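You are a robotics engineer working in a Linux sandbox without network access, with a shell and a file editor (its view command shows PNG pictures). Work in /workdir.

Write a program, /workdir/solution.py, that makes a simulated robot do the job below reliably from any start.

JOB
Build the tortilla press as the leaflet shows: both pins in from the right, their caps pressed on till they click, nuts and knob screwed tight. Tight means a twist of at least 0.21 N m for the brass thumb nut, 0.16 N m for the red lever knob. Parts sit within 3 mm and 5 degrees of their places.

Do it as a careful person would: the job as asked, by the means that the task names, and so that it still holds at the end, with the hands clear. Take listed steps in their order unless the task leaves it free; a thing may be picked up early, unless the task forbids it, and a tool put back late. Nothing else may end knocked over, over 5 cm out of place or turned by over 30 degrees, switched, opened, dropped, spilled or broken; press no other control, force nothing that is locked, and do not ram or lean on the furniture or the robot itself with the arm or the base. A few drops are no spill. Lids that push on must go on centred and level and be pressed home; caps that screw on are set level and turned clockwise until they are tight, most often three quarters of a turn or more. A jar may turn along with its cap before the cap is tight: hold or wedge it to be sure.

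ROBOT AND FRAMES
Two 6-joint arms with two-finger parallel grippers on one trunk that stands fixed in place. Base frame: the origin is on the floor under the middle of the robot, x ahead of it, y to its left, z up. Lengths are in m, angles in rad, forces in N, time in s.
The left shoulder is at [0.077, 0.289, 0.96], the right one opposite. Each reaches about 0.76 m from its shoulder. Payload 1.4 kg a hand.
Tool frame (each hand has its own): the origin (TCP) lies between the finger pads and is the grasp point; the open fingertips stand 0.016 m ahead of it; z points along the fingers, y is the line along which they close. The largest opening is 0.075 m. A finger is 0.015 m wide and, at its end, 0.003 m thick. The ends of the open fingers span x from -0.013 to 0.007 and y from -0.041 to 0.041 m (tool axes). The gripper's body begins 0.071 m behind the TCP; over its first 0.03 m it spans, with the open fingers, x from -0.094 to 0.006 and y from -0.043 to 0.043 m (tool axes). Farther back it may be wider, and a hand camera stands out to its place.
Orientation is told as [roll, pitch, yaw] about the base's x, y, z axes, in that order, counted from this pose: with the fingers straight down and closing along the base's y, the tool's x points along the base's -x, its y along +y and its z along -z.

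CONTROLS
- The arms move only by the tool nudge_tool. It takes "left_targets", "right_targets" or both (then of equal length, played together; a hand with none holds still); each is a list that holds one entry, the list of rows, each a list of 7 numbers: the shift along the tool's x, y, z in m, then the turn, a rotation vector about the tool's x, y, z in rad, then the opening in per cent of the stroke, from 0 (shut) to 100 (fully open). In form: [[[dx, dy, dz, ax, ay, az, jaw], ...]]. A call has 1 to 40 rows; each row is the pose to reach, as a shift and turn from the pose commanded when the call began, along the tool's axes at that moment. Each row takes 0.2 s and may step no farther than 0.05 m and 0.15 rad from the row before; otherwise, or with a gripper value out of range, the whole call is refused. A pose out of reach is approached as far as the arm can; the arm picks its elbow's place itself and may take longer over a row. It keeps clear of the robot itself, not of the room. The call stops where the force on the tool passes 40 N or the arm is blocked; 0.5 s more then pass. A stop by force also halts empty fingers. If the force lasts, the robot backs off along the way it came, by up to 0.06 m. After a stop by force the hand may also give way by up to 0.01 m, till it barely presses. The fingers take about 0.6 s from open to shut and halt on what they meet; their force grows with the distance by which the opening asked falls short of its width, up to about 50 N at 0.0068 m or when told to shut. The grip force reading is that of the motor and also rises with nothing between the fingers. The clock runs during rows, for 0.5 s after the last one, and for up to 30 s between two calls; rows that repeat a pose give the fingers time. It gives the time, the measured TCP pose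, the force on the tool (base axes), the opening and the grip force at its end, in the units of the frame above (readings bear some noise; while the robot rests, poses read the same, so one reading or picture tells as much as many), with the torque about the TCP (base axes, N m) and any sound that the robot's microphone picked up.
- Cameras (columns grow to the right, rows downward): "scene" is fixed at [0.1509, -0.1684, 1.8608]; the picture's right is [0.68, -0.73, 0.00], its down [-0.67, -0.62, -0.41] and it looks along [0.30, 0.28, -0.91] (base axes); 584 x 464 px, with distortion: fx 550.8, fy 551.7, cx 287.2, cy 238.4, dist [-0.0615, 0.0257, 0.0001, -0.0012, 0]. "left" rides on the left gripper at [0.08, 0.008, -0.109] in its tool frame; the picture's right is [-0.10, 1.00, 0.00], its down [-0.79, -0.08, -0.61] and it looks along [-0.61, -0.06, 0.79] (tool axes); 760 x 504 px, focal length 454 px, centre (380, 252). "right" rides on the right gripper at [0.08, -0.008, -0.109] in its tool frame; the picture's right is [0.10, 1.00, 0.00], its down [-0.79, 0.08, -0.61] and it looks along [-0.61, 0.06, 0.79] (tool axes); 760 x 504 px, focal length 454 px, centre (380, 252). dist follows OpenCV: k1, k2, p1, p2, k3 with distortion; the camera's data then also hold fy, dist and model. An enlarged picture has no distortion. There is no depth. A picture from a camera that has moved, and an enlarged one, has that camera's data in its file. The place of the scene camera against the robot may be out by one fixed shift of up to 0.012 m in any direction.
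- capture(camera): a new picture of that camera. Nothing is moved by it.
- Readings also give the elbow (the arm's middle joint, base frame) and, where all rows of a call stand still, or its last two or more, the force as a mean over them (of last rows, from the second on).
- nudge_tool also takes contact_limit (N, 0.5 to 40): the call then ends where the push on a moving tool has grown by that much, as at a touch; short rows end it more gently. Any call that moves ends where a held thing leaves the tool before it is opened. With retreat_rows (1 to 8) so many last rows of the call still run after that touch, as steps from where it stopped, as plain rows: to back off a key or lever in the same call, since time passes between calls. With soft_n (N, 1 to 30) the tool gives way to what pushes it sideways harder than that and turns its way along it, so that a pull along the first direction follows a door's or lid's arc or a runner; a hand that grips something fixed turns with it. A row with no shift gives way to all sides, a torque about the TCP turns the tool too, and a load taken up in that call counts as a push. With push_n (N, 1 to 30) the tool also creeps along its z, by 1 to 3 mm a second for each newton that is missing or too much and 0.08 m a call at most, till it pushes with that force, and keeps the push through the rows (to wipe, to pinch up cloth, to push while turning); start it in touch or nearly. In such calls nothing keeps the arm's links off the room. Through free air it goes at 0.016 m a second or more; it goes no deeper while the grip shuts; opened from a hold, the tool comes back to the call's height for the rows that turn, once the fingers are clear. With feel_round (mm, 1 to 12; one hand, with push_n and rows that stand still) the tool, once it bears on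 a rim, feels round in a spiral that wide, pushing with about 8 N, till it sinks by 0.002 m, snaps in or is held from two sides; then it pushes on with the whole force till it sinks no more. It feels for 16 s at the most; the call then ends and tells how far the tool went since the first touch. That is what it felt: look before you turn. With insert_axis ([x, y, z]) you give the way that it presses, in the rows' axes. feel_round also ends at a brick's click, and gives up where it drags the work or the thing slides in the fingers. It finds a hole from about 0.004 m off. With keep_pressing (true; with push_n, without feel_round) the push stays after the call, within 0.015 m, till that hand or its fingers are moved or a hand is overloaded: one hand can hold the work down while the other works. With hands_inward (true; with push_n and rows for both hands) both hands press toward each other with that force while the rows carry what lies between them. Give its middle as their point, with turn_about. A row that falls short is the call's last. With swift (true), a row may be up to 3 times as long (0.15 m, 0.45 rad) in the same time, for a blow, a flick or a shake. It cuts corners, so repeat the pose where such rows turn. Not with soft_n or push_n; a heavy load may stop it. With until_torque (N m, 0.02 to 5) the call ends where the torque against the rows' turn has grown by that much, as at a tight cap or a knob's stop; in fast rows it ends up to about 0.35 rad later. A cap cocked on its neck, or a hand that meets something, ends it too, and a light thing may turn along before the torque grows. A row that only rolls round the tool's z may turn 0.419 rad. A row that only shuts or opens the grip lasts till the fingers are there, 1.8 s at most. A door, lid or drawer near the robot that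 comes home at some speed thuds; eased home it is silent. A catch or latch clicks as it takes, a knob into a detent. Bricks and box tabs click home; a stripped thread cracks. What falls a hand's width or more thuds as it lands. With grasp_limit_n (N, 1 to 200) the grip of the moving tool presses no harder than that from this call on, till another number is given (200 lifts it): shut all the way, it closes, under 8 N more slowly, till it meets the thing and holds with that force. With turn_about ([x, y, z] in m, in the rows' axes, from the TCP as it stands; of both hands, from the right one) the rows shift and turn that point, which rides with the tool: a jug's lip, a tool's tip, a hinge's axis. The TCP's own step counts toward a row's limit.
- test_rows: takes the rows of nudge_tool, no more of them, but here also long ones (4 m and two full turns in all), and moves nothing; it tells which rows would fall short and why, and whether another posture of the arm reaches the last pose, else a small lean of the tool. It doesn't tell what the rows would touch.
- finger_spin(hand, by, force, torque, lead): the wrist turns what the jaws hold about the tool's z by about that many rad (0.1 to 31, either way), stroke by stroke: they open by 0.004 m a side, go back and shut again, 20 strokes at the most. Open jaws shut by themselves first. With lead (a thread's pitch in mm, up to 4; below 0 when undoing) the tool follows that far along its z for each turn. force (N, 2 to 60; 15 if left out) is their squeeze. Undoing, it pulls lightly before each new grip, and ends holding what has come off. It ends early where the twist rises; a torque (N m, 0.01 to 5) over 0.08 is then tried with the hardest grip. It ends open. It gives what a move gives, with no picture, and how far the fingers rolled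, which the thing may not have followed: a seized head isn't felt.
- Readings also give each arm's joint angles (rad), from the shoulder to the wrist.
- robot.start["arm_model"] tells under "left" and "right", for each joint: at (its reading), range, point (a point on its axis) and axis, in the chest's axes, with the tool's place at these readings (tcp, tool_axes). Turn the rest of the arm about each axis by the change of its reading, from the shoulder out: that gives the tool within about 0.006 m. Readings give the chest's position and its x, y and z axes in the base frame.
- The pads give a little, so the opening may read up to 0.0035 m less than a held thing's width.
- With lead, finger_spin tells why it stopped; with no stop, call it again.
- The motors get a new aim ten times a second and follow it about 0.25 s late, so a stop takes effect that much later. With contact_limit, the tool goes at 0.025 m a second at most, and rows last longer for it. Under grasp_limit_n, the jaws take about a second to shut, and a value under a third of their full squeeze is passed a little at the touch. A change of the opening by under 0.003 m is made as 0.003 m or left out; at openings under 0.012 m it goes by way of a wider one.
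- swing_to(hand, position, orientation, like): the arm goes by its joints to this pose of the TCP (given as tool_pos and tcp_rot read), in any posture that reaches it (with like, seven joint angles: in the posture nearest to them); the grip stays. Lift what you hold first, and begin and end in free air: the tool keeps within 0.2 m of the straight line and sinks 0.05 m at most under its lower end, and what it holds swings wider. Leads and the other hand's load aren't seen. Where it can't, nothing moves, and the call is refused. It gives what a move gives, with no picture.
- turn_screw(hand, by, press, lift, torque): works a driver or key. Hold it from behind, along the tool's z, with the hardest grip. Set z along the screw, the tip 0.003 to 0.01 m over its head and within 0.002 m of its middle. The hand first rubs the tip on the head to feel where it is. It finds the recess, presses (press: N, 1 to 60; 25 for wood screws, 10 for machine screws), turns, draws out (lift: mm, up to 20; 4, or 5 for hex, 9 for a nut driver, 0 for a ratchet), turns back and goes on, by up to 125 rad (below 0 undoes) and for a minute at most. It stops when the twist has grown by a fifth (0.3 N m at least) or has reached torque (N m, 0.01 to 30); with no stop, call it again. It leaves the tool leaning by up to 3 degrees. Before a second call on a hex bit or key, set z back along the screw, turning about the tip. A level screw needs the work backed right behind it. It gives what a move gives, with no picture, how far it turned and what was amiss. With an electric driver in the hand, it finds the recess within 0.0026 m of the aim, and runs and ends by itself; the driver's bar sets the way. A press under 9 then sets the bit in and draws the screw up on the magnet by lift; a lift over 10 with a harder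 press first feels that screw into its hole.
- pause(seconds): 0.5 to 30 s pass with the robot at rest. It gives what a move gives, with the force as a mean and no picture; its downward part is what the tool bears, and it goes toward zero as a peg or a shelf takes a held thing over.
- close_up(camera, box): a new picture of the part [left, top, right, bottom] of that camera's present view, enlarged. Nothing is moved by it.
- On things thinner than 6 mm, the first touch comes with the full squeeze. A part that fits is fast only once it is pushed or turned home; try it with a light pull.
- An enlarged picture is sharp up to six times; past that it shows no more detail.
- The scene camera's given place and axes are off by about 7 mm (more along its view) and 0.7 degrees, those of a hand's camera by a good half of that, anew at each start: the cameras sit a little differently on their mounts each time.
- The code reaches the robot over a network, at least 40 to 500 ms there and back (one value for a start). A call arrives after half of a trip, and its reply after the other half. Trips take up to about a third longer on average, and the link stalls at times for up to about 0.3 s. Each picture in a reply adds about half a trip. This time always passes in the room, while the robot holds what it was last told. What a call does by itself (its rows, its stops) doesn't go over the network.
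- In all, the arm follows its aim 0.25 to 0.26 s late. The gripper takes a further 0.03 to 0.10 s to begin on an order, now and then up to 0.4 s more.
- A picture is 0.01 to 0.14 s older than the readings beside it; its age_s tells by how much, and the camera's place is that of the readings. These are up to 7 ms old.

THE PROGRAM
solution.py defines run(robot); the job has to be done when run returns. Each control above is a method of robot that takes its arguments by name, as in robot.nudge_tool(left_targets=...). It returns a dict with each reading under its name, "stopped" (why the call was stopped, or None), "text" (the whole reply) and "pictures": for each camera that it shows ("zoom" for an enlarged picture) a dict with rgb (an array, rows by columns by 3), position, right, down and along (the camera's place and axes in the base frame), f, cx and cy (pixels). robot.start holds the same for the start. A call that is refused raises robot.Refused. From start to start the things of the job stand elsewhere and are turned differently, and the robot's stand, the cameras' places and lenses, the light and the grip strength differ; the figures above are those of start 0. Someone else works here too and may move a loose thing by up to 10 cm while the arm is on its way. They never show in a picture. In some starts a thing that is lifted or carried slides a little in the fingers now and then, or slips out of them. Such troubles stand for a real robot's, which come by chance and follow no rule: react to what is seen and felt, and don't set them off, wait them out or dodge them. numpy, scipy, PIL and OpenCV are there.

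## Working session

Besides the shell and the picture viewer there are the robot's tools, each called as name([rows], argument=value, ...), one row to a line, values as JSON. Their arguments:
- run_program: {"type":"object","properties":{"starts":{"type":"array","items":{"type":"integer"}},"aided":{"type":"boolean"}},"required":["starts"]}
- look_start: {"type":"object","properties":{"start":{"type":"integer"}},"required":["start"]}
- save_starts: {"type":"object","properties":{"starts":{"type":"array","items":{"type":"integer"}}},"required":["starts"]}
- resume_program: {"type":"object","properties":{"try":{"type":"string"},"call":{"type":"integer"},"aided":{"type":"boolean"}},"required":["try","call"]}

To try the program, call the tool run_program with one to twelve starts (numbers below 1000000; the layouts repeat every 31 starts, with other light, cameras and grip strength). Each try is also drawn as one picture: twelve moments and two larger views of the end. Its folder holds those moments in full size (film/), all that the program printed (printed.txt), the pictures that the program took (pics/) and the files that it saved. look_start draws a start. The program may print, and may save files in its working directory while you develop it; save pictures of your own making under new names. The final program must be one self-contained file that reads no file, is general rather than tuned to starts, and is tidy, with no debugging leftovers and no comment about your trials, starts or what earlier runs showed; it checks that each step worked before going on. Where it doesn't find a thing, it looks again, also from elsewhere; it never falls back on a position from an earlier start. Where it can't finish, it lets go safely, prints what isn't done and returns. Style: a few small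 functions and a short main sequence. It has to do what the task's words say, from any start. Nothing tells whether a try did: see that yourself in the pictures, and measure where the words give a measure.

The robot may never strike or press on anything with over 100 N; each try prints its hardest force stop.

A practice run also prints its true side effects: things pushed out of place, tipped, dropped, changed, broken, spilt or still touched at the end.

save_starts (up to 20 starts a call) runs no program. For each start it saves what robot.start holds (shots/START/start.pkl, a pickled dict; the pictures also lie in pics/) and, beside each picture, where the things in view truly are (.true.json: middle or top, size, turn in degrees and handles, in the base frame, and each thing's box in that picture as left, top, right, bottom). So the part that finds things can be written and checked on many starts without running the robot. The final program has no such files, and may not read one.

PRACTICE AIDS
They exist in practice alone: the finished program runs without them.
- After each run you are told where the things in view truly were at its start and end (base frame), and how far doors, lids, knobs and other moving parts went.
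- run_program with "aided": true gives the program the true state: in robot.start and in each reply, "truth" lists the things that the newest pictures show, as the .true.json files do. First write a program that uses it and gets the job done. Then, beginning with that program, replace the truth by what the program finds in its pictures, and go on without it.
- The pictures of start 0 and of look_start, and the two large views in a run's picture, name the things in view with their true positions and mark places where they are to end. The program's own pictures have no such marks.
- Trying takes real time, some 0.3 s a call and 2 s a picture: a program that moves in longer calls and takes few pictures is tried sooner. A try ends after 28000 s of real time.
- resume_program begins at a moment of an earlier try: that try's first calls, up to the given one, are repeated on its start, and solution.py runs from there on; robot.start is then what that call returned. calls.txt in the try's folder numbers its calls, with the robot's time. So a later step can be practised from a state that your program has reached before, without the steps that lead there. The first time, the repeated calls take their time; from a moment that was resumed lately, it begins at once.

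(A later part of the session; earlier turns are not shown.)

```bash
cd /workdir && cat src/h_cell.py src/i_find.py
```

```text
# ---------------------------------------------------------------- the work cell: travelling and looking

PATCH = Shape([((-110, -150, -1), (110, 150, 0), 0)], rings=[(2, (0, 0, 0), 70, 1)], grain=100)
PUSH = [5, 5, .3], [.3, .3, 2]
PARTS = [("base", BASE), ("plate", PLATE), ("lever", LEVER), ("block", BLOCK), ("fork", FORK),
         ("long pin", LONG_PIN), ("short pin", SHORT_PIN), ("knob", KNOB), ("first cap", CAP), ("second cap", CAP),
         ("first nut", NUT), ("second nut", NUT)]


class Cell:
    def __init__(self, robot):
        self.belief = Belief()
        self.arms = left, right = [Arm(robot, side, self.belief) for side in SHOULDER]
        left.partner, right.partner = right, left
        self.parts = {name: Thing(self.belief, name, kind) for name, kind in PARTS}
        self.base, self.finger = self.parts["base"], Thing(self.belief, "finger")
        self.origin = np.array([.42, .12, TABLE])
        self.floor, self.cradles, self.spots, self.passage, self.built = BOARD + .07, [], [], [], [self.base]

    def left_of_press(self):
        return self.arms[int(self.base.pose[1, 1] < 0)]

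    def clicks(self):
        return sum(arm.clicks for arm in self.arms)

    def caps(self):
        return sum(part.kind is CAP for part in self.built)

    def things(self, *but):
        return [(part.kind.shape, part.pose) for part in self.parts.values() if part.known and part not in but]

    def obstacles(self, *but):
        """The parts that lie still, the cradles, the robot's trunk and the zone behind the press where the leaflet stands."""
        held = [arm.held for arm in self.arms]
        return self.things(*but, *held) + self.cradles + [(TRUNK, np.eye(4)), (KEEP_OUT, pose(self.origin))]

    def around(self, arm):
        other = arm.partner
        return self.obstacles() + other.solids() + ([(other.held.kind.shape, other.held.pose)] if other.held else [])


def travel(cell, arm, q, jaw=None):
    """Takes the arm through free air to a posture; closer past things if need be, and anew if it falls short."""
    for care in (1, .5, .3, .2):
        path = route(arm, q, max(jaw or 0, arm.width), cell.around(arm), cell.floor, care)
        if path is not None:
            if arm.adrift:
                arm.anchor()
            arm.trim *= 0
            with suppress(FellShort):
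                arm.follow(path, jaw, rest=2)
                return check_load(arm)
    raise Trouble(f"no free way for the {arm.side} arm")


def check_load(arm, share=1.):
    """Allows for a slide of the held part, and notices its loss."""
    part = arm.held
    if part and arm.width < arm.grasp.width - .006:
        arm.held, arm.grasp, arm.carrying = None, None, False
        part.lose()
        raise Trouble(f"the {part.name} slipped out of the fingers")
    if part:
        part.doubt(share * np.array([1.5, .2, 1.5]), share * np.array([.5, 2.5, .5]), arm.pose @ pose(.008 * Z))


def park(cell, arm):
    home = np.array([.7 * np.sign(SHOULDER[arm.side][1]), -.1, 0, -.3, 0, 0])
    if norm(arm.joints - home) > .2 and not arm.grasp:
        travel(cell, arm, home)


def aim_camera(cell, arm, views, rate, shunned=()):
    """Moves the arm to the best of some views that is free; tells whether there was one."""
    solids, rated = cell.around(arm), []
    for q, camera, merit in views:
        if len(rated) < 70 and (clearance(arm, q, arm.width, [*solids, *shunned], cell.floor, arm.held) > [.025, .06]).all():
            rated.append((merit + rate(View(camera), solids + hand_solids(tool_pose(arm.side, q), arm.width)[1:]), q))
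    for _, q in sorted(rated, key=lambda view: -view[0])[:4]:
        if route(arm, q, arm.width, cell.around(arm), cell.floor) is not None:
            travel(cell, arm, q)
            return True
    return False


def blockers(cell, arm, thing):
    return cell.things(thing) + arm.solids()[1:4] + arm.partner.solids()


def track(cell, arm, picture, thing, shape=None):
    """Fits a thing to the arm's newest picture and, if it fits, learns from it. It may have been pushed a little."""
    picture.camera = arm.camera.pose
    rates = adjoint(inv(thing.pose)) @ (thing.rates() - arm.camera.rates())
    rates[5] *= not (thing.kind and thing.kind.is_round)
    solids, prior = [] if shape else blockers(cell, arm, thing), rates @ cell.belief.cov @ rates.T
    fit = Fit(picture, shape or thing.kind.shape, thing.pose, prior, solids)
    if 0 < fit.merit < .5 and len(fit.edges.at) > 50 and thing.parent not in cell.arms:
        pushed = Fit(picture, thing.kind.shape, thing.pose, prior + part_spread(thing.kind, thing.pose, *PUSH), solids)
        if pushed.merit > max(fit.merit + .13, .5):
            fit = pushed
            (cell.base if thing in cell.built and thing.kind is not LEVER else thing).doubt(*PUSH)
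    if fit.good and thing.kind is KNOB and not thing.sure:
        stem = place(fit.pose, KNOB_STEM)
        stem = picture.project(place(inv(picture.camera), stem[unhidden(stem, picture.camera[:3, 3], solids)]))
        fit.good = len(stem) < 8 or picture.paint_score(stem, RED) > .4
    if fit.good:
        cell.belief.update(rates, *fit.evidence())
    picture.camera = arm.camera.pose
    return fit


def look(cell, arm, *parts, focus=None):
    """Takes a picture and tells which parts of the press, and of those given, it shows (or hides) as expected."""
    picture = arm.picture(focus)
    fits = {part: track(cell, arm, picture, part) for part in dict.fromkeys([*cell.built, *parts])}
    return [part for part, fit in fits.items() if fit.good or fit.hidden and part in parts]


def wide_look(cell, arm):
    """A whole picture, from which the camera's place on the hand and the arm's errors are learnt first."""
    picture = arm.picture()
    for s in BOTH if arm.width > .06 and not arm.held else ():
        cell.finger.attach(arm, arm.pose @ pose(s * arm.width / 2 * Y), spread(.3, .1))
        track(cell, arm, picture, cell.finger, FINGER_EDGES[s])
    if cell.base.known:
        track(cell, arm, picture, cell.base)
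    picture.blank(arm.solids()[1:4], 20)
    picture.blank(arm.partner.solids(), 1)
    return picture


def sweep(cell, arm, x, y):
    """A whole picture of the table round a point, if the arm can take one."""
    focus = np.array([x, y, BOARD])
    aimed = aim_camera(cell, arm, viewpoints(arm, focus, .36, 4), showing(PATCH, pose(focus), focus, .17))
    return [wide_look(cell, arm)] if aimed else []


# ---------------------------------------------------------------- finding the parts

def strike_out(picture, part):
    kind = part.kind
    fit = Fit(picture, kind.shape, part.pose, part_spread(kind, part.pose, 5, 2), picture.blockers)
    picture.blank([(kind.shape, fit.pose if fit.good else part.pose)], 1)


def rated(picture, kind, T):
    """How well a picture shows a part near a pose, and the pose that it shows."""
    tilt = 5 if kind in (BLOCK, LEVER, KNOB, PLATE) else 2
    fit = Fit(picture, kind.shape, T, part_spread(kind, T, 4, [tilt, tilt, 2]), picture.blockers)
    if fit.hidden:
        return 0, T
    paint = picture.paint_score(picture.project(place(fit.edges.seen, kind.core)), kind.paint)
    return (fit.merit + .25 * paint) * min(1, fit.edges.shown / .8) ** .5, fit.pose


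def sighting(pictures, kind, allowed, level=BOARD):
    """The rating and pose of the best match for a part that rests on a level."""
    return max((rated(picture, kind, T) for picture, rest in product(pictures, kind.rests)
                for T in candidates(picture, kind, pose((level - .002) * Z) @ rest, allowed)),
               key=lambda match: match[0], default=(0, None))


def found_at(part, T):
    part.attach(None, T, part_spread(part.kind, T, 7, [5, 5, 4]))
    part.sure = False


def search(cell, pictures, parts):
    """Looks for parts in whole pictures, the largest first, and tells whether it found them all."""
    for picture, part in product(pictures, cell.parts.values()):
        if part.known:
            strike_out(picture, part)
    for part in parts:
        def allowed(xy):
            free = (xy[:, 0] > .17) & (xy[:, 0] < cell.origin[0] + .19) & (abs(xy[:, 1] - cell.origin[1]) < .62)
            return free & np.all([norm(xy - wrong[:2]) > .025 for wrong in part.not_at], axis=0)

        rating, T = sighting(pictures, part.kind, allowed)
        if rating > .62:
            found_at(part, T)
            for picture in pictures:
                strike_out(picture, part)
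    return all(part.known for part in parts)


def hunt(cell, part, near):
    """Looks for a part round a point, then all over the table, with either hand."""
    grid = [cell.origin[:2] + offset for offset in product((-.12, .05), np.arange(-.45, .5, .15))]
    for spot in [near[:2], near[:2]] + sorted(grid, key=lambda spot: norm(spot - near[:2])):
        spot = spot + RANDOM.uniform(-.03, .03, 2)
        arm = min(cell.arms, key=lambda arm: norm(spot - SHOULDER[arm.side][:2]) + 9 * bool(arm.held))
        park(cell, arm.partner)
        if search(cell, sweep(cell, arm, *spot), [part]):
            return
    raise Trouble(f"the {part.name} was not found")


def survey(cell):
    """Finds the base, then the parts to its left and right."""
    parts = list(cell.parts.values())
    for arm in cell.arms[::-1]:
        park(cell, arm)
    hunt(cell, cell.base, np.array([.47, .12]))
    T = frame([*cell.base.pose[:2, 3], TABLE], cell.base.pose[:3, 1], Z)
    cell.base.attach(None, T, part_spread(BASE, T, [15, 15, .3], [.4, .4, 3]))
    cell.origin = np.r_[cell.base.middle[:2], TABLE]
    for arm, side, wanted in zip(cell.arms, (1, -1), (parts[1:4], parts[4:])):
        park(cell, arm.partner)
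        offsets = [(0, 0), (-.1, .25), (.06, .27)] + [(0, .38)] * (side > 0)
        pictures = [picture for x, y in offsets for picture in sweep(cell, arm, *cell.origin[:2] + [x, side * y])]
        search(cell, pictures, wanted)
        for part in wanted:
            part.last = cell.origin + side * .27 * Y
    for part in parts:
        if not part.known:
            with suppress(Trouble):
                hunt(cell, part, part.last)
    cell.floor = BOARD


def turned_round(part):
    """The part's pose had it lain the other way round."""
    return spin(Z, np.pi, part.middle) @ part.pose


def way_round(cell, arm, picture, part):
    """How much better a picture shows the part as believed than the other way round, by the edges that differ."""
    kind, solids = part.kind, blockers(cell, arm, part)
    fits = [Fit(picture, kind.shape, T, part_spread(kind, T, 1.5, 2), solids) for T in (part.pose, turned_round(part))]
    if not all(fit.merit for fit in fits):
        return 0
    apart = norm(fits[0].edges.pixels[:, None] - fits[1].edges.pixels) / fits[0].edges.scale.mean()
    differing = [apart.min(1) > .0016, apart.min(0) > .0016]
    return np.subtract(*[((fit.scores - .3) * fit.edges.weights)[own].sum() for fit, own in zip(fits, differing)])


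def recheck(cell, arm, picture, part):
    """Takes up another pose for a loose part, as after it has rolled, if the picture shows that one clearly better."""
    picture.blockers = blockers(cell, arm, part)
    level = max(underside(part.kind, part.pose) - .006 * part.cradled, BOARD)
    rating, T = sighting([picture], part.kind, lambda xy: norm(xy - part.middle[:2]) < .03, level)
    better = rating > max(rated(picture, part.kind, part.pose)[0] + .06, .62)
    if better:
        found_at(part, T)
    return better


def inspect(cell, part, focus=None):
    """Looks closely at a part from several sides; tells whether it is where it was believed to be."""
    arms = sorted((arm for arm in cell.arms if not arm.held), key=lambda arm: norm(part.middle - SHOULDER[arm.side]))
    view, hits, evidence, size = 0 * Z, 0, 0, part.kind.shape.radius if focus is None else .02
    for _ in range(5):
        arm, point = arms[0], part.middle if focus is None else focus
        park(cell, arm.partner)
        if not aim_camera(cell, arm, viewpoints(arm, point, .17 + 1.2 * size, 1, view),
                          showing(part.kind.shape, part.pose, point, .1 + .4 * size)):
            arms.reverse()
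            continue
        view, picture = unit(point - arm.camera.pose[:3, 3]), arm.picture()
        if part is not cell.base:
            track(cell, arm, picture, cell.base)
            if not part.parent and recheck(cell, arm, picture, part):
                hits = evidence = 0
        if part.kind.two_ways and not part.sure:
            if part.kind is CAP and track(cell, arm, picture, part).good:
                picture = arm.picture(part.middle, .035)
            evidence += way_round(cell, arm, picture, part)
            if evidence < 0:
                evidence = -evidence
                part.attach(None, turned_round(part), part_spread(part.kind, turned_round(part), 4, 4))
        hits += track(cell, arm, picture, part).good
        if hits >= 2 and (part.sure or not part.kind.two_ways or evidence > 1):
            break
    part.sure = hits >= 2
    return part.sure


def locate(cell, part):
    """Makes sure of where a part lies, and finds it again if it has been moved or dropped."""
    for _ in range(4):
        if not part.known:
            hunt(cell, part, part.last)
        known = part.sure
        if inspect(cell, part):
            return
        part.not_at = part.not_at + [part.middle] if not known else []
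        part.lose()
    raise Trouble(f"the {part.name} could not be made out")
```

```bash
cd /workdir && cat src/d_parts.py src/g_plan.py
```

```text
# ---------------------------------------------------------------- the parts
# Sizes in mm. Each part goes into its place along its own -z; on the press, x points to the hinge, y to the left.

class Kind:
    def __init__(self, shape, paint, mass=0., sites=(), rests=(np.eye(4),), falls=(), entry=0, lead=(0, 0, 0),
                 turns=1, two_ways=False, torque=0.):
        """A site is a point to grip, the axis to close along, the width there and an extra cost. Rests are the ways in
        which the part lies, falls those that it may take when dropped. The entry is how far from its place it first
        meets its mate, and the lead where. It looks the same in so many turns about z."""
        self.shape, self.paint, self.mass, self.rests, self.falls = shape, paint, mass, rests, falls
        self.entry, self.lead, self.is_round = entry * MM, np.array(lead) * MM, turns == ROUND
        self.two_ways, self.torque = two_ways, torque
        self.likes = spin(Z, np.arange(turns) * 2 * np.pi / turns)
        cloud = RANDOM.uniform(shape.corners.min(0), shape.corners.max(0), (6000, 3))
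        inside = cloud[shape.distance(cloud) < 0]
        self.centre = inside.mean(0) * [not self.is_round, not self.is_round, 1]
        self.core = inside[shape.distance(inside) < -.0015][:40]
        self.grasps = [grasp for site in sites for grasp in grasps_at(self, *site)]


class Grasp:
    def __init__(self, tool, width, cost):
        self.tool, self.width, self.cost = tool, width, cost
        self.opening = min(width + .016, .075)


def grasps_at(kind, point, axis, width, cost=0):
    """Tool poses in the part's frame, for each lean of the fingers and each depth of their bite."""
    site = frame(np.array(point) * MM, axis, np.cross(axis, X) if axis[2] else Z)
    patch = place(site, list(product(np.linspace(-.012, .012, 9) * (not kind.is_round), [0], np.linspace(-.012, .012, 25))))
    patch = patch[kind.shape.distance(patch + axis * (width / 2 - 2) * MM) < 0]
    leans = [*range(15, 150, 15), *[37, 52, 67] * (kind.torque > 0)] if kind.is_round else range(-60, 75, 15)
    for lean, flip, bite in product(leans, (0, np.pi), (0, 4, 7, 11, 15)):
        tool = site @ spin(Y, lean * DEG) @ spin(Z, flip) @ DOWN @ pose((bite * MM - TIP) * Z)
        x, _, z = place(inv(tool), patch).T
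        touch = np.mean((z < TIP - MM) & (x < .0055) & (x > .9 * (z - TIP) - .0045))
        hand = np.concatenate([place(T, shape.skin) for shape, T in hand_solids(tool, (width + 8) * MM)])
        if touch > .12 and kind.shape.distance(hand).min() > .0015:
            yield Grasp(tool, width * MM, cost + .12 / touch + 1.5 * np.exp(-bite / 4) + 4 * norm(site[:2, 3] - kind.centre[:2]))


def lying(height, tilt=90, axis=Y):
    return pose([0, 0, height * MM], axis * tilt * DEG)


def pin(length, mass, site):
    shape = Shape(rods=[(2, (0, 0, 0), 15.8, 9.3, .6), (2, (0, 0, -length), (4, length + 1), (2.3, 3.9, 3.9), 0)], fault=.7)
    return Kind(shape, STEEL, mass, [site], [lying(9.3, 90 - 5.4 / length / DEG)],
                entry=length, lead=(0, 0, -length), turns=ROUND, two_ways=True)


ROUND = 24
DARK, LIGHT, STEEL, RED, BRASS = (.55, .42), (.47, .8), (.1, .12), (1.35, .18), (.35, 1.4)
BASE = Kind(Shape(
    [((-132, -85, 0), (111.8, 85, 30.3), 2), ((107.4, -63, 29), (114.9, 63, 41.8), .5),
     ((83.2, 62, 29), (114.9, 85, 54), .5), ((83.2, -85, 29), (114.9, -62, 54), .5)],
    [(2, (-110, 68 * s, 29), 34.5, 3.9, 0) for s in BOTH],
    rings=[(1, (95, y * s, 42.1), 4.6, out * s) for s in BOTH for y, out in ((85, 1), (62, -1))]
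    + [(2, (-110, 68 * s, 64.2), 3, 1) for s in BOTH] + [(2, (0, 0, 30.3), 70, 1)]), DARK)
PLATE = Kind(Shape(
    [((-79.5, -80, 0), (80.1, 80, 22), 1.5), ((-75.1, -20, 19), (65.4, 20, 39.8), 1.5),
     ((77, -61.1, 2.7), (88, 61.1, 20.7), .3)],
    [(1, (95, -61.1, 12.1), 122.2, 11.5, .3)] + [(2, (x, 0, 39), 12.2, 3.85, 0) for x in (12.1, 40.1)],
    rings=[(1, (95, 61.1 * s, 12.1), 4.4, s) for s in BOTH] + [(2, (x, 0, 52.2), 2.8, 1) for x in (12.1, 40.1)]),
    DARK, .45, [((8, 0, 31), Y, 40), ((26.1, 0, 47), X, 35.7, 5)], entry=23, lead=(95, 0, 0))
BLOCK = Kind(Shape([((-27, -18, 0), (27, 18, 21.7), .5)], rings=[(2, (14 * s, 0, 21.7), 4.7, 1) for s in BOTH]),
             LIGHT, .03, [((0, 0, 11), Y, 36), ((0, 0, 11), X, 54)], falls=[lying(18, 90, X), lying(27)],
             entry=12.4, turns=2)
FORK = Kind(Shape(
    [((-20, -85, 0), (20, 85, 12), .5), ((4.7, -17, 11), (17.8, 17, 61.8), .5),
     ((-17.8, 15.8, 11), (17.8, 30, 93.2), .5), ((-17.8, -30, 11), (17.8, -15.8, 93.2), .5)],
    rings=[(1, (0, y * s, 75.5), 4.6, out * s) for s in BOTH for y, out in ((30, 1), (15.8, -1))]
    + [(2, (0, 68 * s, 12), 4.7, 1) for s in BOTH]),
    LIGHT, .12, [((0, 0, 80), Y, 60)] + [((0, 23 * s, 80), X, 35.6) for s in BOTH],
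    falls=[lying(20, 91.5 * s) for s in BOTH], entry=34, two_ways=True)
LEVER = Kind(Shape(
    [((7.8, -14.8, -12.1), (249.6, 14.8, 12.1), 1.5)],
    [(1, (0, -14.8, 0), 29.6, 12.9, .3), (2, (228.7, 0, 11), 14.5, 3.9, 0)],
    rings=[(1, (0, 14.8 * s, 0), 4.5, s) for s in BOTH] + [(2, (228.7, 0, 26.2), 3, 1)]),
    DARK, .12, [((x, 0, 0), Y, 29.6) for x in (120, 85, 155)] + [((85, 0, 0), s * Z, 24.2) for s in BOTH],
    [lying(12.5, 0)], [lying(14.8, 90 * s, X) for s in BOTH], entry=31, two_ways=True)
LONG_PIN, SHORT_PIN = pin(184.7, .1, ((0, 0, -60), Y, 7.8)), pin(74.5, .06, ((0, 0, 8), Y, 18.6))
CAP = Kind(Shape(rods=[(2, (0, 0, 0), (19.1, 22.1), (9, 9, 5.9), 0)], rings=[(2, (0, 0, 0), 4.2, -1)]),
           RED, .005, [((0, 0, 11), Y, 18)], [lying(9), np.eye(4)], entry=12, turns=ROUND, two_ways=True)
NUT = Kind(Shape(rods=[(2, (0, 0, 0), 9, 8.9, .3), (2, (0, 0, 8), 12.2, 13.8, .3)],
                 rings=[(2, (0, 0, 20.2), 4.2, 1), (2, (0, 0, 0), 4.2, -1)], fault=.3),
           BRASS, .05, [((0, 0, 14), Y, 27.4)], [np.eye(4), lying(13.4), lying(20.2, 180)], entry=22, turns=ROUND, torque=.21)
KNOB = Kind(Shape(rods=[(2, (0, 0, 0), 17, 10, .3), (2, (0, 0, 15), (6, 20, 26), (10, 17, 17, 11), 0)],
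                  rings=[(2, (0, 0, 0), 4.2, -1)]),
            RED, .03, [((0, 0, 27), Y, 34)], [lying(18.8, 95), np.eye(4)], entry=14, turns=ROUND, torque=.16)

KNOB_STEM = RANDOM.permutation(rod_corners(2, (0, 0, 2), 6, 7)) * MM
KNOB.core[::2] = KNOB_STEM[:20]
HEAD_GRASPS = SHORT_PIN.grasps
CRADLES = {kind: Shape(rods=[(2, (0, 0, z - 5), 10, 9, 0) for z in at])
           for kind, at in ((LONG_PIN, (-12, -160)), (SHORT_PIN, (-12, -55)), (CAP, (10,)))}

# ---------------------------------------------------------------- planning

KEEP_OUT = Shape(hulls=[[(x, y, z) for y in (-250, 250) for x, z in ((155, 0), (250, 290), (400, 290), (400, 0))]])
TRUNK = Shape([((-300, -450, 0), (170, 450, 865), 0)], [(2, (60, 300 * s, 850), 250, 85, 0) for s in BOTH], grain=200)
SWEEP = np.array([.5, .5, .35, .25, .2, .15])
BACK = pose(-.045 * Z)


def nearby(solids, points):
    low, high = points.min(0) - .05, points.max(0) + .05
    boxes = [place(T, shape.corners) for shape, T in solids]
    return [solid for solid, box in zip(solids, boxes) if (box.min(0) < high).all() and (box.max(0) > low).all()]


def gap_between(solids, others):
    cloud = np.concatenate([place(T, shape.skin) for shape, T in solids])
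    return min((shape.distance(place(inv(T), cloud)).min() for shape, T in nearby(others, cloud)), default=.05)


def clearance(arm, q, width, solids, floor=BOARD, load=None):
    """For each posture, how far the arm with its load stays from the solids and from the floor, beyond its errors."""
    chain = links(arm.side, np.atleast_2d(q))
    cloud = np.concatenate([place(T, shape.skin) for shape, T in hand_solids(np.eye(4), width)])
    margins = np.clip(.08 * norm(cloud * [1, 0, 1] - [0, 0, .01]), .0015, .015)
    if load:
        cloud = np.r_[cloud, place(load.local, load.kind.shape.skin[::1 + len(load.kind.shape.skin) // 300])]
    points = np.concatenate([place(chain[5] @ TOOL, cloud)] + [place(chain[j], LIMBS[j].skin) for j in (2, 3)], axis=1)
    gaps, heights = np.full(points.shape[:2], .06), points[..., 2] - floor
    for shape, T in nearby(solids, points.reshape(-1, 3)):
        box = place(T, shape.corners)
        near = ((points > box.min(0) - .05) & (points < box.max(0) + .05)).all(-1)
        gaps[near] = np.minimum(gaps[near], shape.distance(place(inv(T), points[near])))
    margins = np.r_[margins, np.zeros(len(cloud) - len(margins)), np.full(points.shape[1] - len(cloud), .01)]
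    return (np.array([gaps, heights]) - margins).min(2).T


def detours(arm, q):
    """Postures by way of which the arm might leave this one."""
    T = tool_pose(arm.side, q)
    inward = unit((SHOULDER[arm.side] - T[:3, 3]) * [1, 1, 0])
    shifts = [up * Z + back * inward for up, back in product((.04, .1, .18), (0, .08, .18))] + [-.06 * T[:3, 2]]
    ways = np.r_[joints_for(arm.side, np.array([pose(shift) @ T for shift in shifts])), [[q[0], 0, -.2, -.4, 0, q[5]]],
                 q + RANDOM.normal([0, -.25, -.1, -.1, 0, 0], .2, (25, 6))]
    return ways[room(ways - arm.errors[0]) > .12]


def eased(corners, step):
    """Joint angles at most about a step apart along the corners, gentle at both ends, and how far each has come."""
    lengths = np.r_[0, np.cumsum(norm(np.diff(corners, axis=0) * SWEEP))]
    far = (1 - np.cos(np.linspace(0, np.pi, int(lengths[-1] / step * 1.5) + 4))) / 2 * lengths[-1]
    return np.array([np.interp(far, lengths, column) for column in np.transpose(corners)]).T, far


def route(arm, goal, width, solids, floor, care=1.):
    """A short path of joint angles that keeps clear of everything, or None. Near its ends it may keep less clear.
    With full care, a load stays over the table."""
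    def gaps(q):
        return clearance(arm, q, width, solids, floor, arm.held)

    def need(end, far):
        return np.minimum(gaps(end) - .002 + care * np.outer(far, [.1, .35]), care * np.array([.018, .07]))

    @cache
    def free(a, b):
        path, far = eased([a, b], .03)
        least = np.minimum(need(a, far), need(b, far[-1] - far))
        return all((gaps(path[k::3]) > least[k::3]).all() for k in (1, 2, 0))

    def ways_from(end):
        ways = detours(arm, end)
        if arm.held and care == 1:
            ways = ways[tool_pose(arm.side, ways)[:, 0, 3] > min(arm.pose[0, 3], tool_pose(arm.side, goal)[0, 3]) - .02]
        return map(tuple, [end, *ways[(gaps(ways) > need(end, norm((ways - end) * SWEEP))).all(1)]])

    tracks = product([tuple(arm.joints)], ways_from(arm.joints), ways_from(goal), [tuple(goal)])
    for corners in sorted(tracks, key=lambda corners: norm(np.diff(corners, axis=0) * SWEEP).sum()):
        if free(*corners[:2]) and free(*corners[2:]) and free(*corners[1:3]):
            return eased(corners, .045)[0][1:]


class Station:
    """What it costs an arm to have a part along some poses, for each grasp and each like turn of the part."""

    def __init__(self, arm, kind, poses, solids, floor, grasps=None, force=0., slack=0., extra=0.):
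        self.arm, self.poses, self.solids, self.floor, self.grasps = arm, poses, solids, floor, grasps or kind.grasps
        self.force, self.slack, self.extra = force, slack, extra
        hands = np.array([grasp.tool for grasp in self.grasps])[:, None, None]
        tools = np.array(poses) @ kind.likes[:, None] @ hands
        tools = np.concatenate([tools, tools[:, :, -1:] @ BACK], axis=2)
        self.q = joints_for(arm.side, tools)
        free = room(self.q - arm.errors[0]).min(-1)
        lowest = place(tools[:, :, -2], np.r_[PALM.corners[:8], LENS.corners[:8]])[..., 2].min(-1)
        self.cost = np.where((free > .12 - 8 * slack) & (lowest > floor + .008 - slack), 1, np.inf) * (
            .15 / np.maximum(free - .08, .01) + .5 * (1 + tools[:, :, -2, 2, 2]) + .05 * abs(self.q[:, :, -2, 5]))
        self.cost += 1.5 * (place(tools[:, :, -2], TIP * Z)[..., 2] < BOARD + .003)
        if force:
            push = wrench(poses[-1][:3, 3], force * poses[-1][:3, 2])
            give = joint_twists(arm.side, self.q[:, :, -2]) @ push / STIFFNESS
            self.cost += np.where(room(self.q[:, :, -2] - arm.errors[0] - give) > .1, 6 * norm(give), np.inf)
        self.cost += arm.whim * RANDOM.random((len(self.grasps), 1))
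        self.checked = np.zeros(self.cost.shape, bool)

    def favour_long_strokes(self):
        for g, like in np.argwhere(self.cost < np.inf):
            self.clear(g, like)
        steps = np.cumprod([np.roll(self.cost, k, axis=1) < np.inf for k in range(ROUND)], axis=0).sum(0)
        self.cost = self.cost / 4 + 25 / np.clip(steps - .7, .3, 8)

    def clear(self, g, like):
        if not self.checked[g, like]:
            q = self.q[g, like]
            self.checked[g, like] = True
            gap = clearance(self.arm, np.r_[q, [(q[-1] + q[-2]) / 2]], self.grasps[g].opening, self.solids, self.floor)
            T = tool_pose(self.arm.side, q[-2])
            blind = not unhidden(T[None, :3, 3], place(T, MOUNT[self.arm.side][:3, 3]), self.solids)[0]
            self.cost[g, like] += np.inf if gap.min() < -self.slack else 2 * blind + np.exp(-max(gap[:, 0].min(), 0) / .002)
        return self.cost[g, like] < np.inf

    def best_like(self, g):
        return next((like for like in np.argsort(self.cost[g]) if self.cost[g, like] < np.inf and self.clear(g, like)), None)


def cheapest_grasp(*stations):
    """The cost and number of the grasp that looks best at all the stations."""
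    costs = sum(station.cost.min(1) + station.extra for station in stations) + [grasp.cost for grasp in stations[0].grasps]
    return costs.min(), costs.argmin()


def best_plan(plans):
    """A plan is an extra cost and some legs, a leg the stations that one grasp has to serve. Gives the price of the
    cheapest plan that is free of collisions, and its legs, each with the number of its grasp."""
    def price(plan):
        return plan[0] + sum(cheapest_grasp(*leg)[0] for leg in plan[1])

    prices = np.array([price(plan) for plan in plans] + [np.inf])
    while prices.min() < np.inf:
        k = prices.argmin()
        legs = [(leg, cheapest_grasp(*leg)[1]) for leg in plans[k][1]]
        if (price(plans[k]) <= prices[k] and all(station.best_like(g) is not None for leg, g in legs for station in leg)
                and price(plans[k]) <= prices[k]):
            return prices[k], legs
        prices[k] = price(plans[k])
    return np.inf, []


def best_station(stations):
    return best_plan([(0, [[station]]) for station in stations])[1]


def viewpoints(arm, focus, distance, steep=0., across=0 * Z):
    """Postures that look at a point from about that far, with their cameras and merits, the promising ones mostly first."""
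    count = 6000
    toward = unit(RANDOM.normal(size=(count, 3)))
    toward[:, 2] = -abs(toward[:, 2])
    far = distance * RANDOM.uniform(.75, 1.7, count)
    cameras = frame(focus - toward * far[:, None], RANDOM.normal(size=(count, 3)), toward) @ pose(turn=-.22 * X)
    q = joints_for(arm.side, cameras @ inv(arm.camera.local))
    merit = steep * -toward[:, 2] - abs(far / distance - 1) - .5 * norm((q - arm.joints) * SWEEP) - 3 * (toward @ across) ** 2
    keep = np.flatnonzero((room(q - arm.errors[0]) > .2) & (toward[:, 2] < -.25))
    keep = keep[np.argsort(RANDOM.normal(-merit[keep], .5))]
    return zip(q[keep], cameras[keep], merit[keep])


def showing(shape, T, focus, reach):
    """Rates a view by how much of a shape it shows near a point."""
    def rate(view, solids):
        near = [norm(place(T, at) - focus) < reach for at in (Edges(view, shape, T, solids).at, shape.at)]
        return 5 * np.sqrt(near[0].sum() / (near[1].sum() + 1))
    return rate
```

```bash
cd /workdir && cat src/e_view.py src/a_geom.py
```

```text
# ---------------------------------------------------------------- pictures

class View:
    size, f, centre = np.array([760, 504]), 453.5, np.array([380, 252])

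    def __init__(self, camera):
        self.camera = camera

    def project(self, points):
        return points[..., :2] / np.maximum(points[..., 2:], .01) * self.f + self.centre

    def inside(self, pixels):
        return ((pixels > 3) & (pixels < self.size - 4)).all(-1)


class Picture(View):
    BINS = 8

    def __init__(self, data, camera):
        self.rgb, self.f, self.centre = data["rgb"], data["f"], np.array([data["cx"], data["cy"]])
        self.size, self.camera, self.maps = np.array(self.rgb.shape[1::-1]), camera, {}
        self.soft = cv2.GaussianBlur(self.rgb.astype(np.float32) + 30, (0, 0), .8)
        self.free, self.blockers = np.ones(self.size[::-1] + 2, np.uint8), []

    def blank(self, solids, margin):
        """Strikes out the places where these solids show, so that nothing else is found there."""
        self.blockers += solids
        for shape, T in solids:
            for corners in shape.solids:
                points = place(inv(self.camera) @ T, corners)
                if points[:, 2].min() > .01:
                    rim = cv2.convexHull(np.int32(self.project(points) + 1.5))
                    cv2.fillConvexPoly(self.free, rim, 0)
                    cv2.polylines(self.free, [rim], True, 0, margin)

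    def index(self, pixels):
        at = np.clip(pixels + 1.5, 0, self.size + 1).astype(int)
        return at[..., 1], at[..., 0]

    def edge_maps(self, blur):
        """For each direction, how near an edge of that direction is, less what is usual thereabouts."""
        if 0 not in self.maps:
            gx, gy = (cv2.Sobel(np.log(self.soft), cv2.CV_32F, dx, 1 - dx, scale=1 / 8) for dx in (1, 0))
            xx, yy, xy = (cv2.GaussianBlur((a * b).sum(2), (0, 0), 1) for a, b in ((gx, gx), (gy, gy), (gx, gy)))
            power, angle = np.hypot(xx - yy, 2 * xy), np.arctan2(2 * xy, xx - yy)
            power = 120 * power / (power + .035 ** 2)
            self.ridges = np.argwhere((power > 40) & ((power == cv2.dilate(power, np.ones((1, 3)))) | (power == cv2.dilate(power, np.ones((3, 1))))))
            self.angle = cv2.phase(*(cv2.GaussianBlur(a, (0, 0), 2) for a in (xx - yy, 2 * xy))) / 2
            self.maps[0] = [np.uint8(power * np.maximum(np.cos(angle - k * 2 * np.pi / self.BINS), 0) ** 3)
                            for k in range(self.BINS)]
        if blur not in self.maps:
            disc = cv2.getStructuringElement(cv2.MORPH_ELLIPSE, (2 * (blur // 2) + 1,) * 2)
            near = [cv2.GaussianBlur(cv2.dilate(m, disc), (0, 0), blur / 2) for m in self.maps[0]]
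            self.maps[blur] = np.array([np.pad(np.int8(m) - np.int8(cv2.blur(m, (41, 41)) // 2), 1) for m in near])
        return self.maps[blur]

    def edge_score(self, pixels, tangents, blur):
        k = np.round(np.arctan2(tangents[..., 0], -tangents[..., 1]) * self.BINS / np.pi).astype(int) % self.BINS
        return self.edge_maps(blur)[(k, *self.index(pixels))] * np.float32(1 / 120)

    def edges_on_levels(self, heights):
        """Random points of the picture's edges, and the headings there, were they to lie at these heights."""
        self.edge_maps(2)
        ridges = self.ridges[self.free[self.index(self.ridges[:, ::-1])] > 0]
        rows, columns = ridges[RANDOM.integers(0, len(ridges), len(heights))].T
        angles, ends = self.angle[rows, columns], []
        for k in (0, 1):
            rays = np.c_[(np.c_[columns - k * np.sin(angles), rows + k * np.cos(angles)] - self.centre) / self.f, 1 + 0 * rows] @ self.camera[:3, :3].T
            ends.append(self.camera[:2, 3] + rays[:, :2] * ((heights - self.camera[2, 3]) / np.minimum(rays[:, 2], -.01))[:, None])
        return ends[0], np.arctan2(*(ends[1] - ends[0]).T[::-1])

    def paint_score(self, pixels, paint):
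        """How well the colours at these pixels agree with a paint (logs of red over green and green over blue)."""
        if paint not in self.maps:
            tint = -np.diff(np.log(np.maximum(self.soft - 22, 1)), axis=2)
            miss = norm(tint - np.clip(tint @ paint / norm(paint) ** 2, .55, 1.3)[..., None] * paint)
            self.maps[paint] = np.pad(np.uint8(255 * np.exp(-.5 * (miss / (.1 + .07 * norm(paint))) ** 2)), 1)
        return (self.maps[paint] * self.free)[self.index(pixels)].mean(-1) / 255

    def edges_near(self, pixels, normals, reach=5):
        """Offsets along each normal, and the weight of the edge found there, if any."""
        steps = np.arange(-reach - 1.5, reach + 2, .5)
        profile = 0
        for k in (-1.5, 0, 1.5):
            at = (pixels + k * normals[:, ::-1] * [1, -1])[:, None] + normals[:, None] * steps[:, None]
            profile += cv2.remap(self.soft, np.float32(at), None, cv2.INTER_CUBIC, borderMode=cv2.BORDER_REPLICATE) / 3
        slope = norm(profile[:, 2:] - profile[:, :-2])
        a, b, c = slope[:, :-2], slope[:, 1:-1], slope[:, 2:]
        peak = (b > a) & (b >= c)
        offsets = steps[2:-2] + np.where(peak, .25 * (c - a) / np.maximum(2 * b - a - c, 1e-9), 0)
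        contrast = b / profile[:, 2:-2].mean(2)
        return offsets, peak * contrast ** 2 / (contrast ** 2 + .04 ** 2)


def unhidden(points, eye, solids):
    """Which points the eye sees past the solids, each a shape and its pose."""
    free = np.ones(len(points), bool)
    for shape, T in solids:
        to_middle = place(T, shape.middle) - eye
        near = free & (norm(np.cross(unit(points - eye), to_middle)) < shape.radius)
        if near.any():
            free[near] = ~shape.hides(place(inv(T), points[near]), place(inv(T), eye))
    return free


class Edges:
    """The visible edges of a shape in a picture, and how they move with a change of its pose."""

    def __init__(self, picture, shape, T, solids):
        eye, seen = picture.camera[:3, 3], inv(picture.camera) @ T
        at, along, weights, rows = shape.outline(place(inv(T), eye))
        p = place(seen, at)
        tangents = (picture.project(place(seen, at + along * 1e-4)) - picture.project(p)) * 1e4
        keep = picture.inside(picture.project(p)) & (p[:, 2] > .03) & (norm(tangents) * p[:, 2] > .25 * picture.f)
        keep[keep] = unhidden(place(T, at[keep]), eye, [(shape, T), *solids])
        self.at, p, self.tangents, self.weights = at[keep], p[keep], unit(tangents[keep]), weights[keep]
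        self.pixels, self.normals, self.scale = picture.project(p), self.tangents[:, ::-1] * [1, -1], picture.f / p[:, 2]
        rates = ((self.normals @ np.eye(2, 3) - np.outer((self.normals * p[:, :2]).sum(1) / p[:, 2], Z))
                 * self.scale[:, None]) @ seen[:3, :3]
        self.rates, self.rows = np.c_[rates, np.cross(self.at, rates)], rows[keep]
        self.faults = np.hypot(.3, self.scale * shape.fault)
        self.seen, self.shown = seen, self.weights.sum() / weights[~shape.hides(at, place(inv(T), eye))].sum().clip(.1)
        self.trust = min(.25, 40 / max(len(p), 1)) / (.4 ** 2 + (self.scale * .2 * MM) ** 2)

    def evidence(self, trust, found):
        """What edges found at these offsets tell, allowing for a bias along each stretch and for faults of the whole model."""
        at, rows, faults, rates, trust, found = (a[trust > 0] for a in (self.at, self.rows, self.faults, self.rates, trust, found))
        biases = (rows[:, None] == rows) * np.exp(-cdist(at, at) / .04) * np.outer(faults, faults)
        weighted = np.linalg.solve(np.eye(len(at)) + trust[:, None] * biases, trust[:, None] * rates).T
        info, middle = weighted @ rates, at.sum(0) / max(len(at), 1)
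        ray = middle - inv(self.seen)[:3, 3]
        A = adjoint(frame(middle, ray + [.01, .02, .03], ray))
        damping = inv(np.eye(6) + info @ A @ spread([.15, .15, 7 * norm(ray)], .15) @ A.T)
        return damping @ info, damping @ weighted @ found


def sample(weights, count):
    return np.searchsorted(np.cumsum(weights), (np.arange(count) + .5) / count * weights.sum())


def swarm(score, members, blurs, elite=40):
    """Breeds the members toward a better score, on ever sharper edge maps."""
    least = members.std(0) * .015
    for blur in blurs:
        best = members[np.argsort(-score(members, blur))[:elite]]
        steps = (best[RANDOM.integers(0, elite, 700)] - best[RANDOM.integers(0, elite, 700)]) * .45
        members = np.r_[best, best[RANDOM.integers(0, elite, 700)] + steps + RANDOM.normal(size=steps.shape) * least]
    return members[0]


def rough_fit(picture, edges, prior):
    """The change of pose, drawn from the prior, that best lays the edges on those of the picture."""
    pick = sample(edges.weights, 220)
    root = np.linalg.cholesky(prior + np.eye(6) * 1e-12)
    at = edges.at[pick]
    moves = np.array([np.broadcast_to(axis, at.shape) for axis in np.eye(3)] + [np.cross(axis, at) for axis in np.eye(3)])
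    p = place(edges.seen, at)
    flow = (picture.project(p + 1e-4 * moves @ edges.seen[:3, :3].T) - edges.pixels[pick]) * 1e4
    flow = np.float32(root.T @ flow.reshape(6, -1))
    doubt = np.sqrt(np.mean(np.sum((edges.rates[pick] @ root) ** 2, axis=1)))

    def score(members, blur):
        pixels = np.float32(edges.pixels[pick]) + (np.float32(members) @ flow).reshape(len(members), -1, 2)
        return picture.edge_score(pixels, edges.tangents[pick], blur).mean(1) - .003 * (members ** 2).sum(1)

    blurs = [blur for blur in (14, 8, 8, 4, 4) if blur < 2 * doubt] + [2, 2]
    return root @ swarm(score, RANDOM.normal(size=(500 * len(blurs), 6)), blurs)


class Fit:
    """A shape fitted to a picture, starting from a pose and the covariance of that pose."""

    def __init__(self, picture, shape, T, prior, solids):
        self.change, self.share, self.merit, self.pose, self.good = np.zeros(6), 0., 0., T, False
        weight = inv(prior + np.eye(6) * 1e-12)
        for width in (None, 2, 1.3, 1):
            edges = Edges(picture, shape, nudged(T, self.change), solids)
            self.hidden = len(edges.at) < 20
            if self.hidden:
                return
            if width is None:
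                self.change = rough_fit(picture, edges, prior)
            else:
                self.refine(picture, edges, weight, width)
        self.scores = picture.edge_score(edges.pixels, edges.tangents, 2)
        self.pose, self.edges, self.merit = nudged(T, self.change), edges, np.average(self.scores, weights=edges.weights)
        self.good = self.share > .42 and self.merit > .33

    def evidence(self):
        return self.edges.evidence(self.trust, self.found)

    def refine(self, picture, edges, weight, width):
        offsets, strengths = picture.edges_near(edges.pixels, edges.normals)
        offsets = offsets + (edges.rates @ self.change)[:, None]
        width = width * np.maximum(1, edges.scale[:, None] * .3 * MM)
        for _ in range(6):
            likely = strengths * np.exp(-.5 * ((offsets - (edges.rates @ self.change)[:, None]) / width) ** 2)
            total = likely.sum(1) + 1e-9
            self.found, matched = (likely * offsets).sum(1) / total, total / (total + .25)
            self.trust, self.share = matched * edges.trust, matched.mean()
            weighted = edges.rates.T * self.trust
            self.change = np.linalg.solve(weighted @ edges.rates + weight, weighted @ self.found)


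def candidates(picture, kind, rest, allowed):
    """Poses on the table at which the part's top edges and colour best agree with the picture."""
    to_camera = inv(picture.camera)
    rest = pose(-place(rest, kind.shape.middle) * [1, 1, 0]) @ rest
    eye = place(inv(rest), Z * 9)
    at, along, weights, _ = kind.shape.outline(eye)
    seen = ~kind.shape.hides(at, eye) & (abs(along @ rest[2, :3]) < .9)
    at, along = place(rest, at[seen]), along[seen] @ rest[:3, :3].T
    pick = np.unique(sample(weights[seen], 90))
    core = place(rest, kind.core[:12])
    points = np.float32(np.r_[at[pick], at[pick] + along[pick] * MM, core])

    def poses(members):
        T = spin(Z, members[:, 2])
        T[:, :2, 3] = members[:, :2]
        return T

    def score(members, blur):
        first, second, inner = np.split(picture.project(place(np.float32(to_camera @ poses(members)), points)),
                                        [len(pick), 2 * len(pick)], axis=1)
        return picture.edge_score(first, second - first, blur).mean(1) + .25 * picture.paint_score(inner, kind.paint)

    k = RANDOM.integers(0, len(at), 120000)
    spots, headings = picture.edges_on_levels(at[k, 2])
    turns = headings - np.arctan2(along[k, 1], along[k, 0]) + np.pi * (k % 2)
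    members = np.c_[spots - (spin(Z, turns) @ np.c_[at[k], 0 * k, ][..., None])[:, :2, 0], turns]
    members = members[allowed(members[:, :2])]
    members = members[picture.paint_score(picture.project(place(to_camera @ poses(members), core[:6])), kind.paint) > .15][:10000]
    steps = np.array([.004, .004, .004 / kind.shape.radius])
    for blur, kept in ((8, 50), (4, 30), (4, 15), (4, 8), (2, 4), (2, 3)):
        if len(members):
            best = distinct(members[np.argsort(-score(members, blur))], steps * 3, kept)
            moves = spin(Z, best[:, 2])[:, :3, :3] @ (RANDOM.normal(size=(60, *best.shape)) * steps * blur / 8)[..., None]
            moves[:20] = np.stack([np.cos(best[:, 2]), np.sin(best[:, 2]), 0 * best[:, 2]], 1)[..., None] * RANDOM.normal(size=(20, len(best), 1, 1)) * kind.shape.radius / 4
            moves[:5, :, 2] = np.pi
            members = np.r_[best, best + [0, 0, np.pi], (best + moves[..., 0]).reshape(-1, 3)]
    return poses(members[:3]) @ rest


def distinct(ranked, apart, count):
    best = []
    while len(ranked) and len(best) < count:
        best.append(ranked[0])
        ranked = ranked[(abs(wrap(ranked - ranked[0])) > apart).any(1)]
    return np.array(best)

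"""Builds the tortilla press with two soft arms, guided by the cameras on their hands.

Models of the parts are fitted to the edges in each picture. One Kalman filter holds the poses of the
parts together with the errors of the arms and cameras. Grasps, regrasps and paths are planned on it.
"""
from contextlib import suppress
from functools import cache, partial
from itertools import product

import cv2
import numpy as np
from scipy.linalg import block_diag
from scipy.spatial import ConvexHull
from scipy.spatial.distance import cdist
from scipy.spatial.transform import Rotation

X, Y, Z = np.eye(3)
MM, DEG = .001, np.pi / 180
BOTH = (-1, 1)
TABLE, BOARD = .74, .748
PITCH, THREAD = .00125, .0065
RANDOM = np.random.default_rng(0)


class Trouble(Exception):
    """A step did not work out."""


class FellShort(Trouble):
    """An arm could not reach as far as it was told."""


# ---------------------------------------------------------------- poses

def norm(v):
    return np.linalg.norm(v, axis=-1)


def dot(a, b):
    return (a * b).sum(-1, keepdims=True)


def unit(v):
    return v / np.maximum(norm(v), 1e-12)[..., None]


def wrap(angle):
    return (angle + np.pi) % (2 * np.pi) - np.pi


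def pose(shift=(0, 0, 0), turn=(0, 0, 0)):
    T = np.eye(4)
    T[:3, :3] = cv2.Rodrigues(np.array(turn, float))[0]
    T[:3, 3] = shift
    return T


def frame(origin, y, z):
    """The pose at origin with this z axis and, as nearly as may be, this y axis."""
    z = unit(np.array(z, float))
    x = unit(np.cross(y, z))
    T = np.tile(np.eye(4), x.shape[:-1] + (1, 1))
    T[..., :3, :] = np.stack(np.broadcast_arrays(x, np.cross(z, x), z, origin), axis=-1)
    return T


def spin(axis, angles, about=(0, 0, 0)):
    """The turn about an axis through a point, for each of the angles."""
    K = np.zeros((4, 4))
    K[:3] = np.c_[np.cross(np.eye(3), axis), np.cross(about, axis)]
    angles = np.asarray(angles)[..., None, None]
    return np.eye(4) + np.sin(angles) * K + (1 - np.cos(angles)) * (K @ K)


def inv(T):
    return np.linalg.inv(T)


def place(T, points):
    points = np.asarray(points)
    return points @ T[..., :3, :3].swapaxes(-1, -2) + (T[..., None, :3, 3] if points.ndim > 1 else T[..., :3, 3])


def twist(T):
    return np.r_[T[:3, 3], Rotation.from_matrix(T[:3, :3]).as_rotvec()]


def nudged(T, change):
    return T @ pose(change[:3], change[3:])


def line(A, B, steps):
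    return np.array([nudged(A, twist(inv(A) @ B) * k / steps) for k in range(1, steps + 1)])


def adjoint(T):
    R = T[:3, :3]
    return np.block([[R, np.cross(np.eye(3), T[:3, 3]) @ R], [0 * R, R]])


def spread(shift, turn):
    """The covariance of a pose, from standard deviations in mm and degrees."""
    return np.diag(np.r_[np.broadcast_to(shift, 3) * MM, np.broadcast_to(turn, 3) * DEG] ** 2)


DOWN = frame([0, 0, 0], Y, -Z)
```

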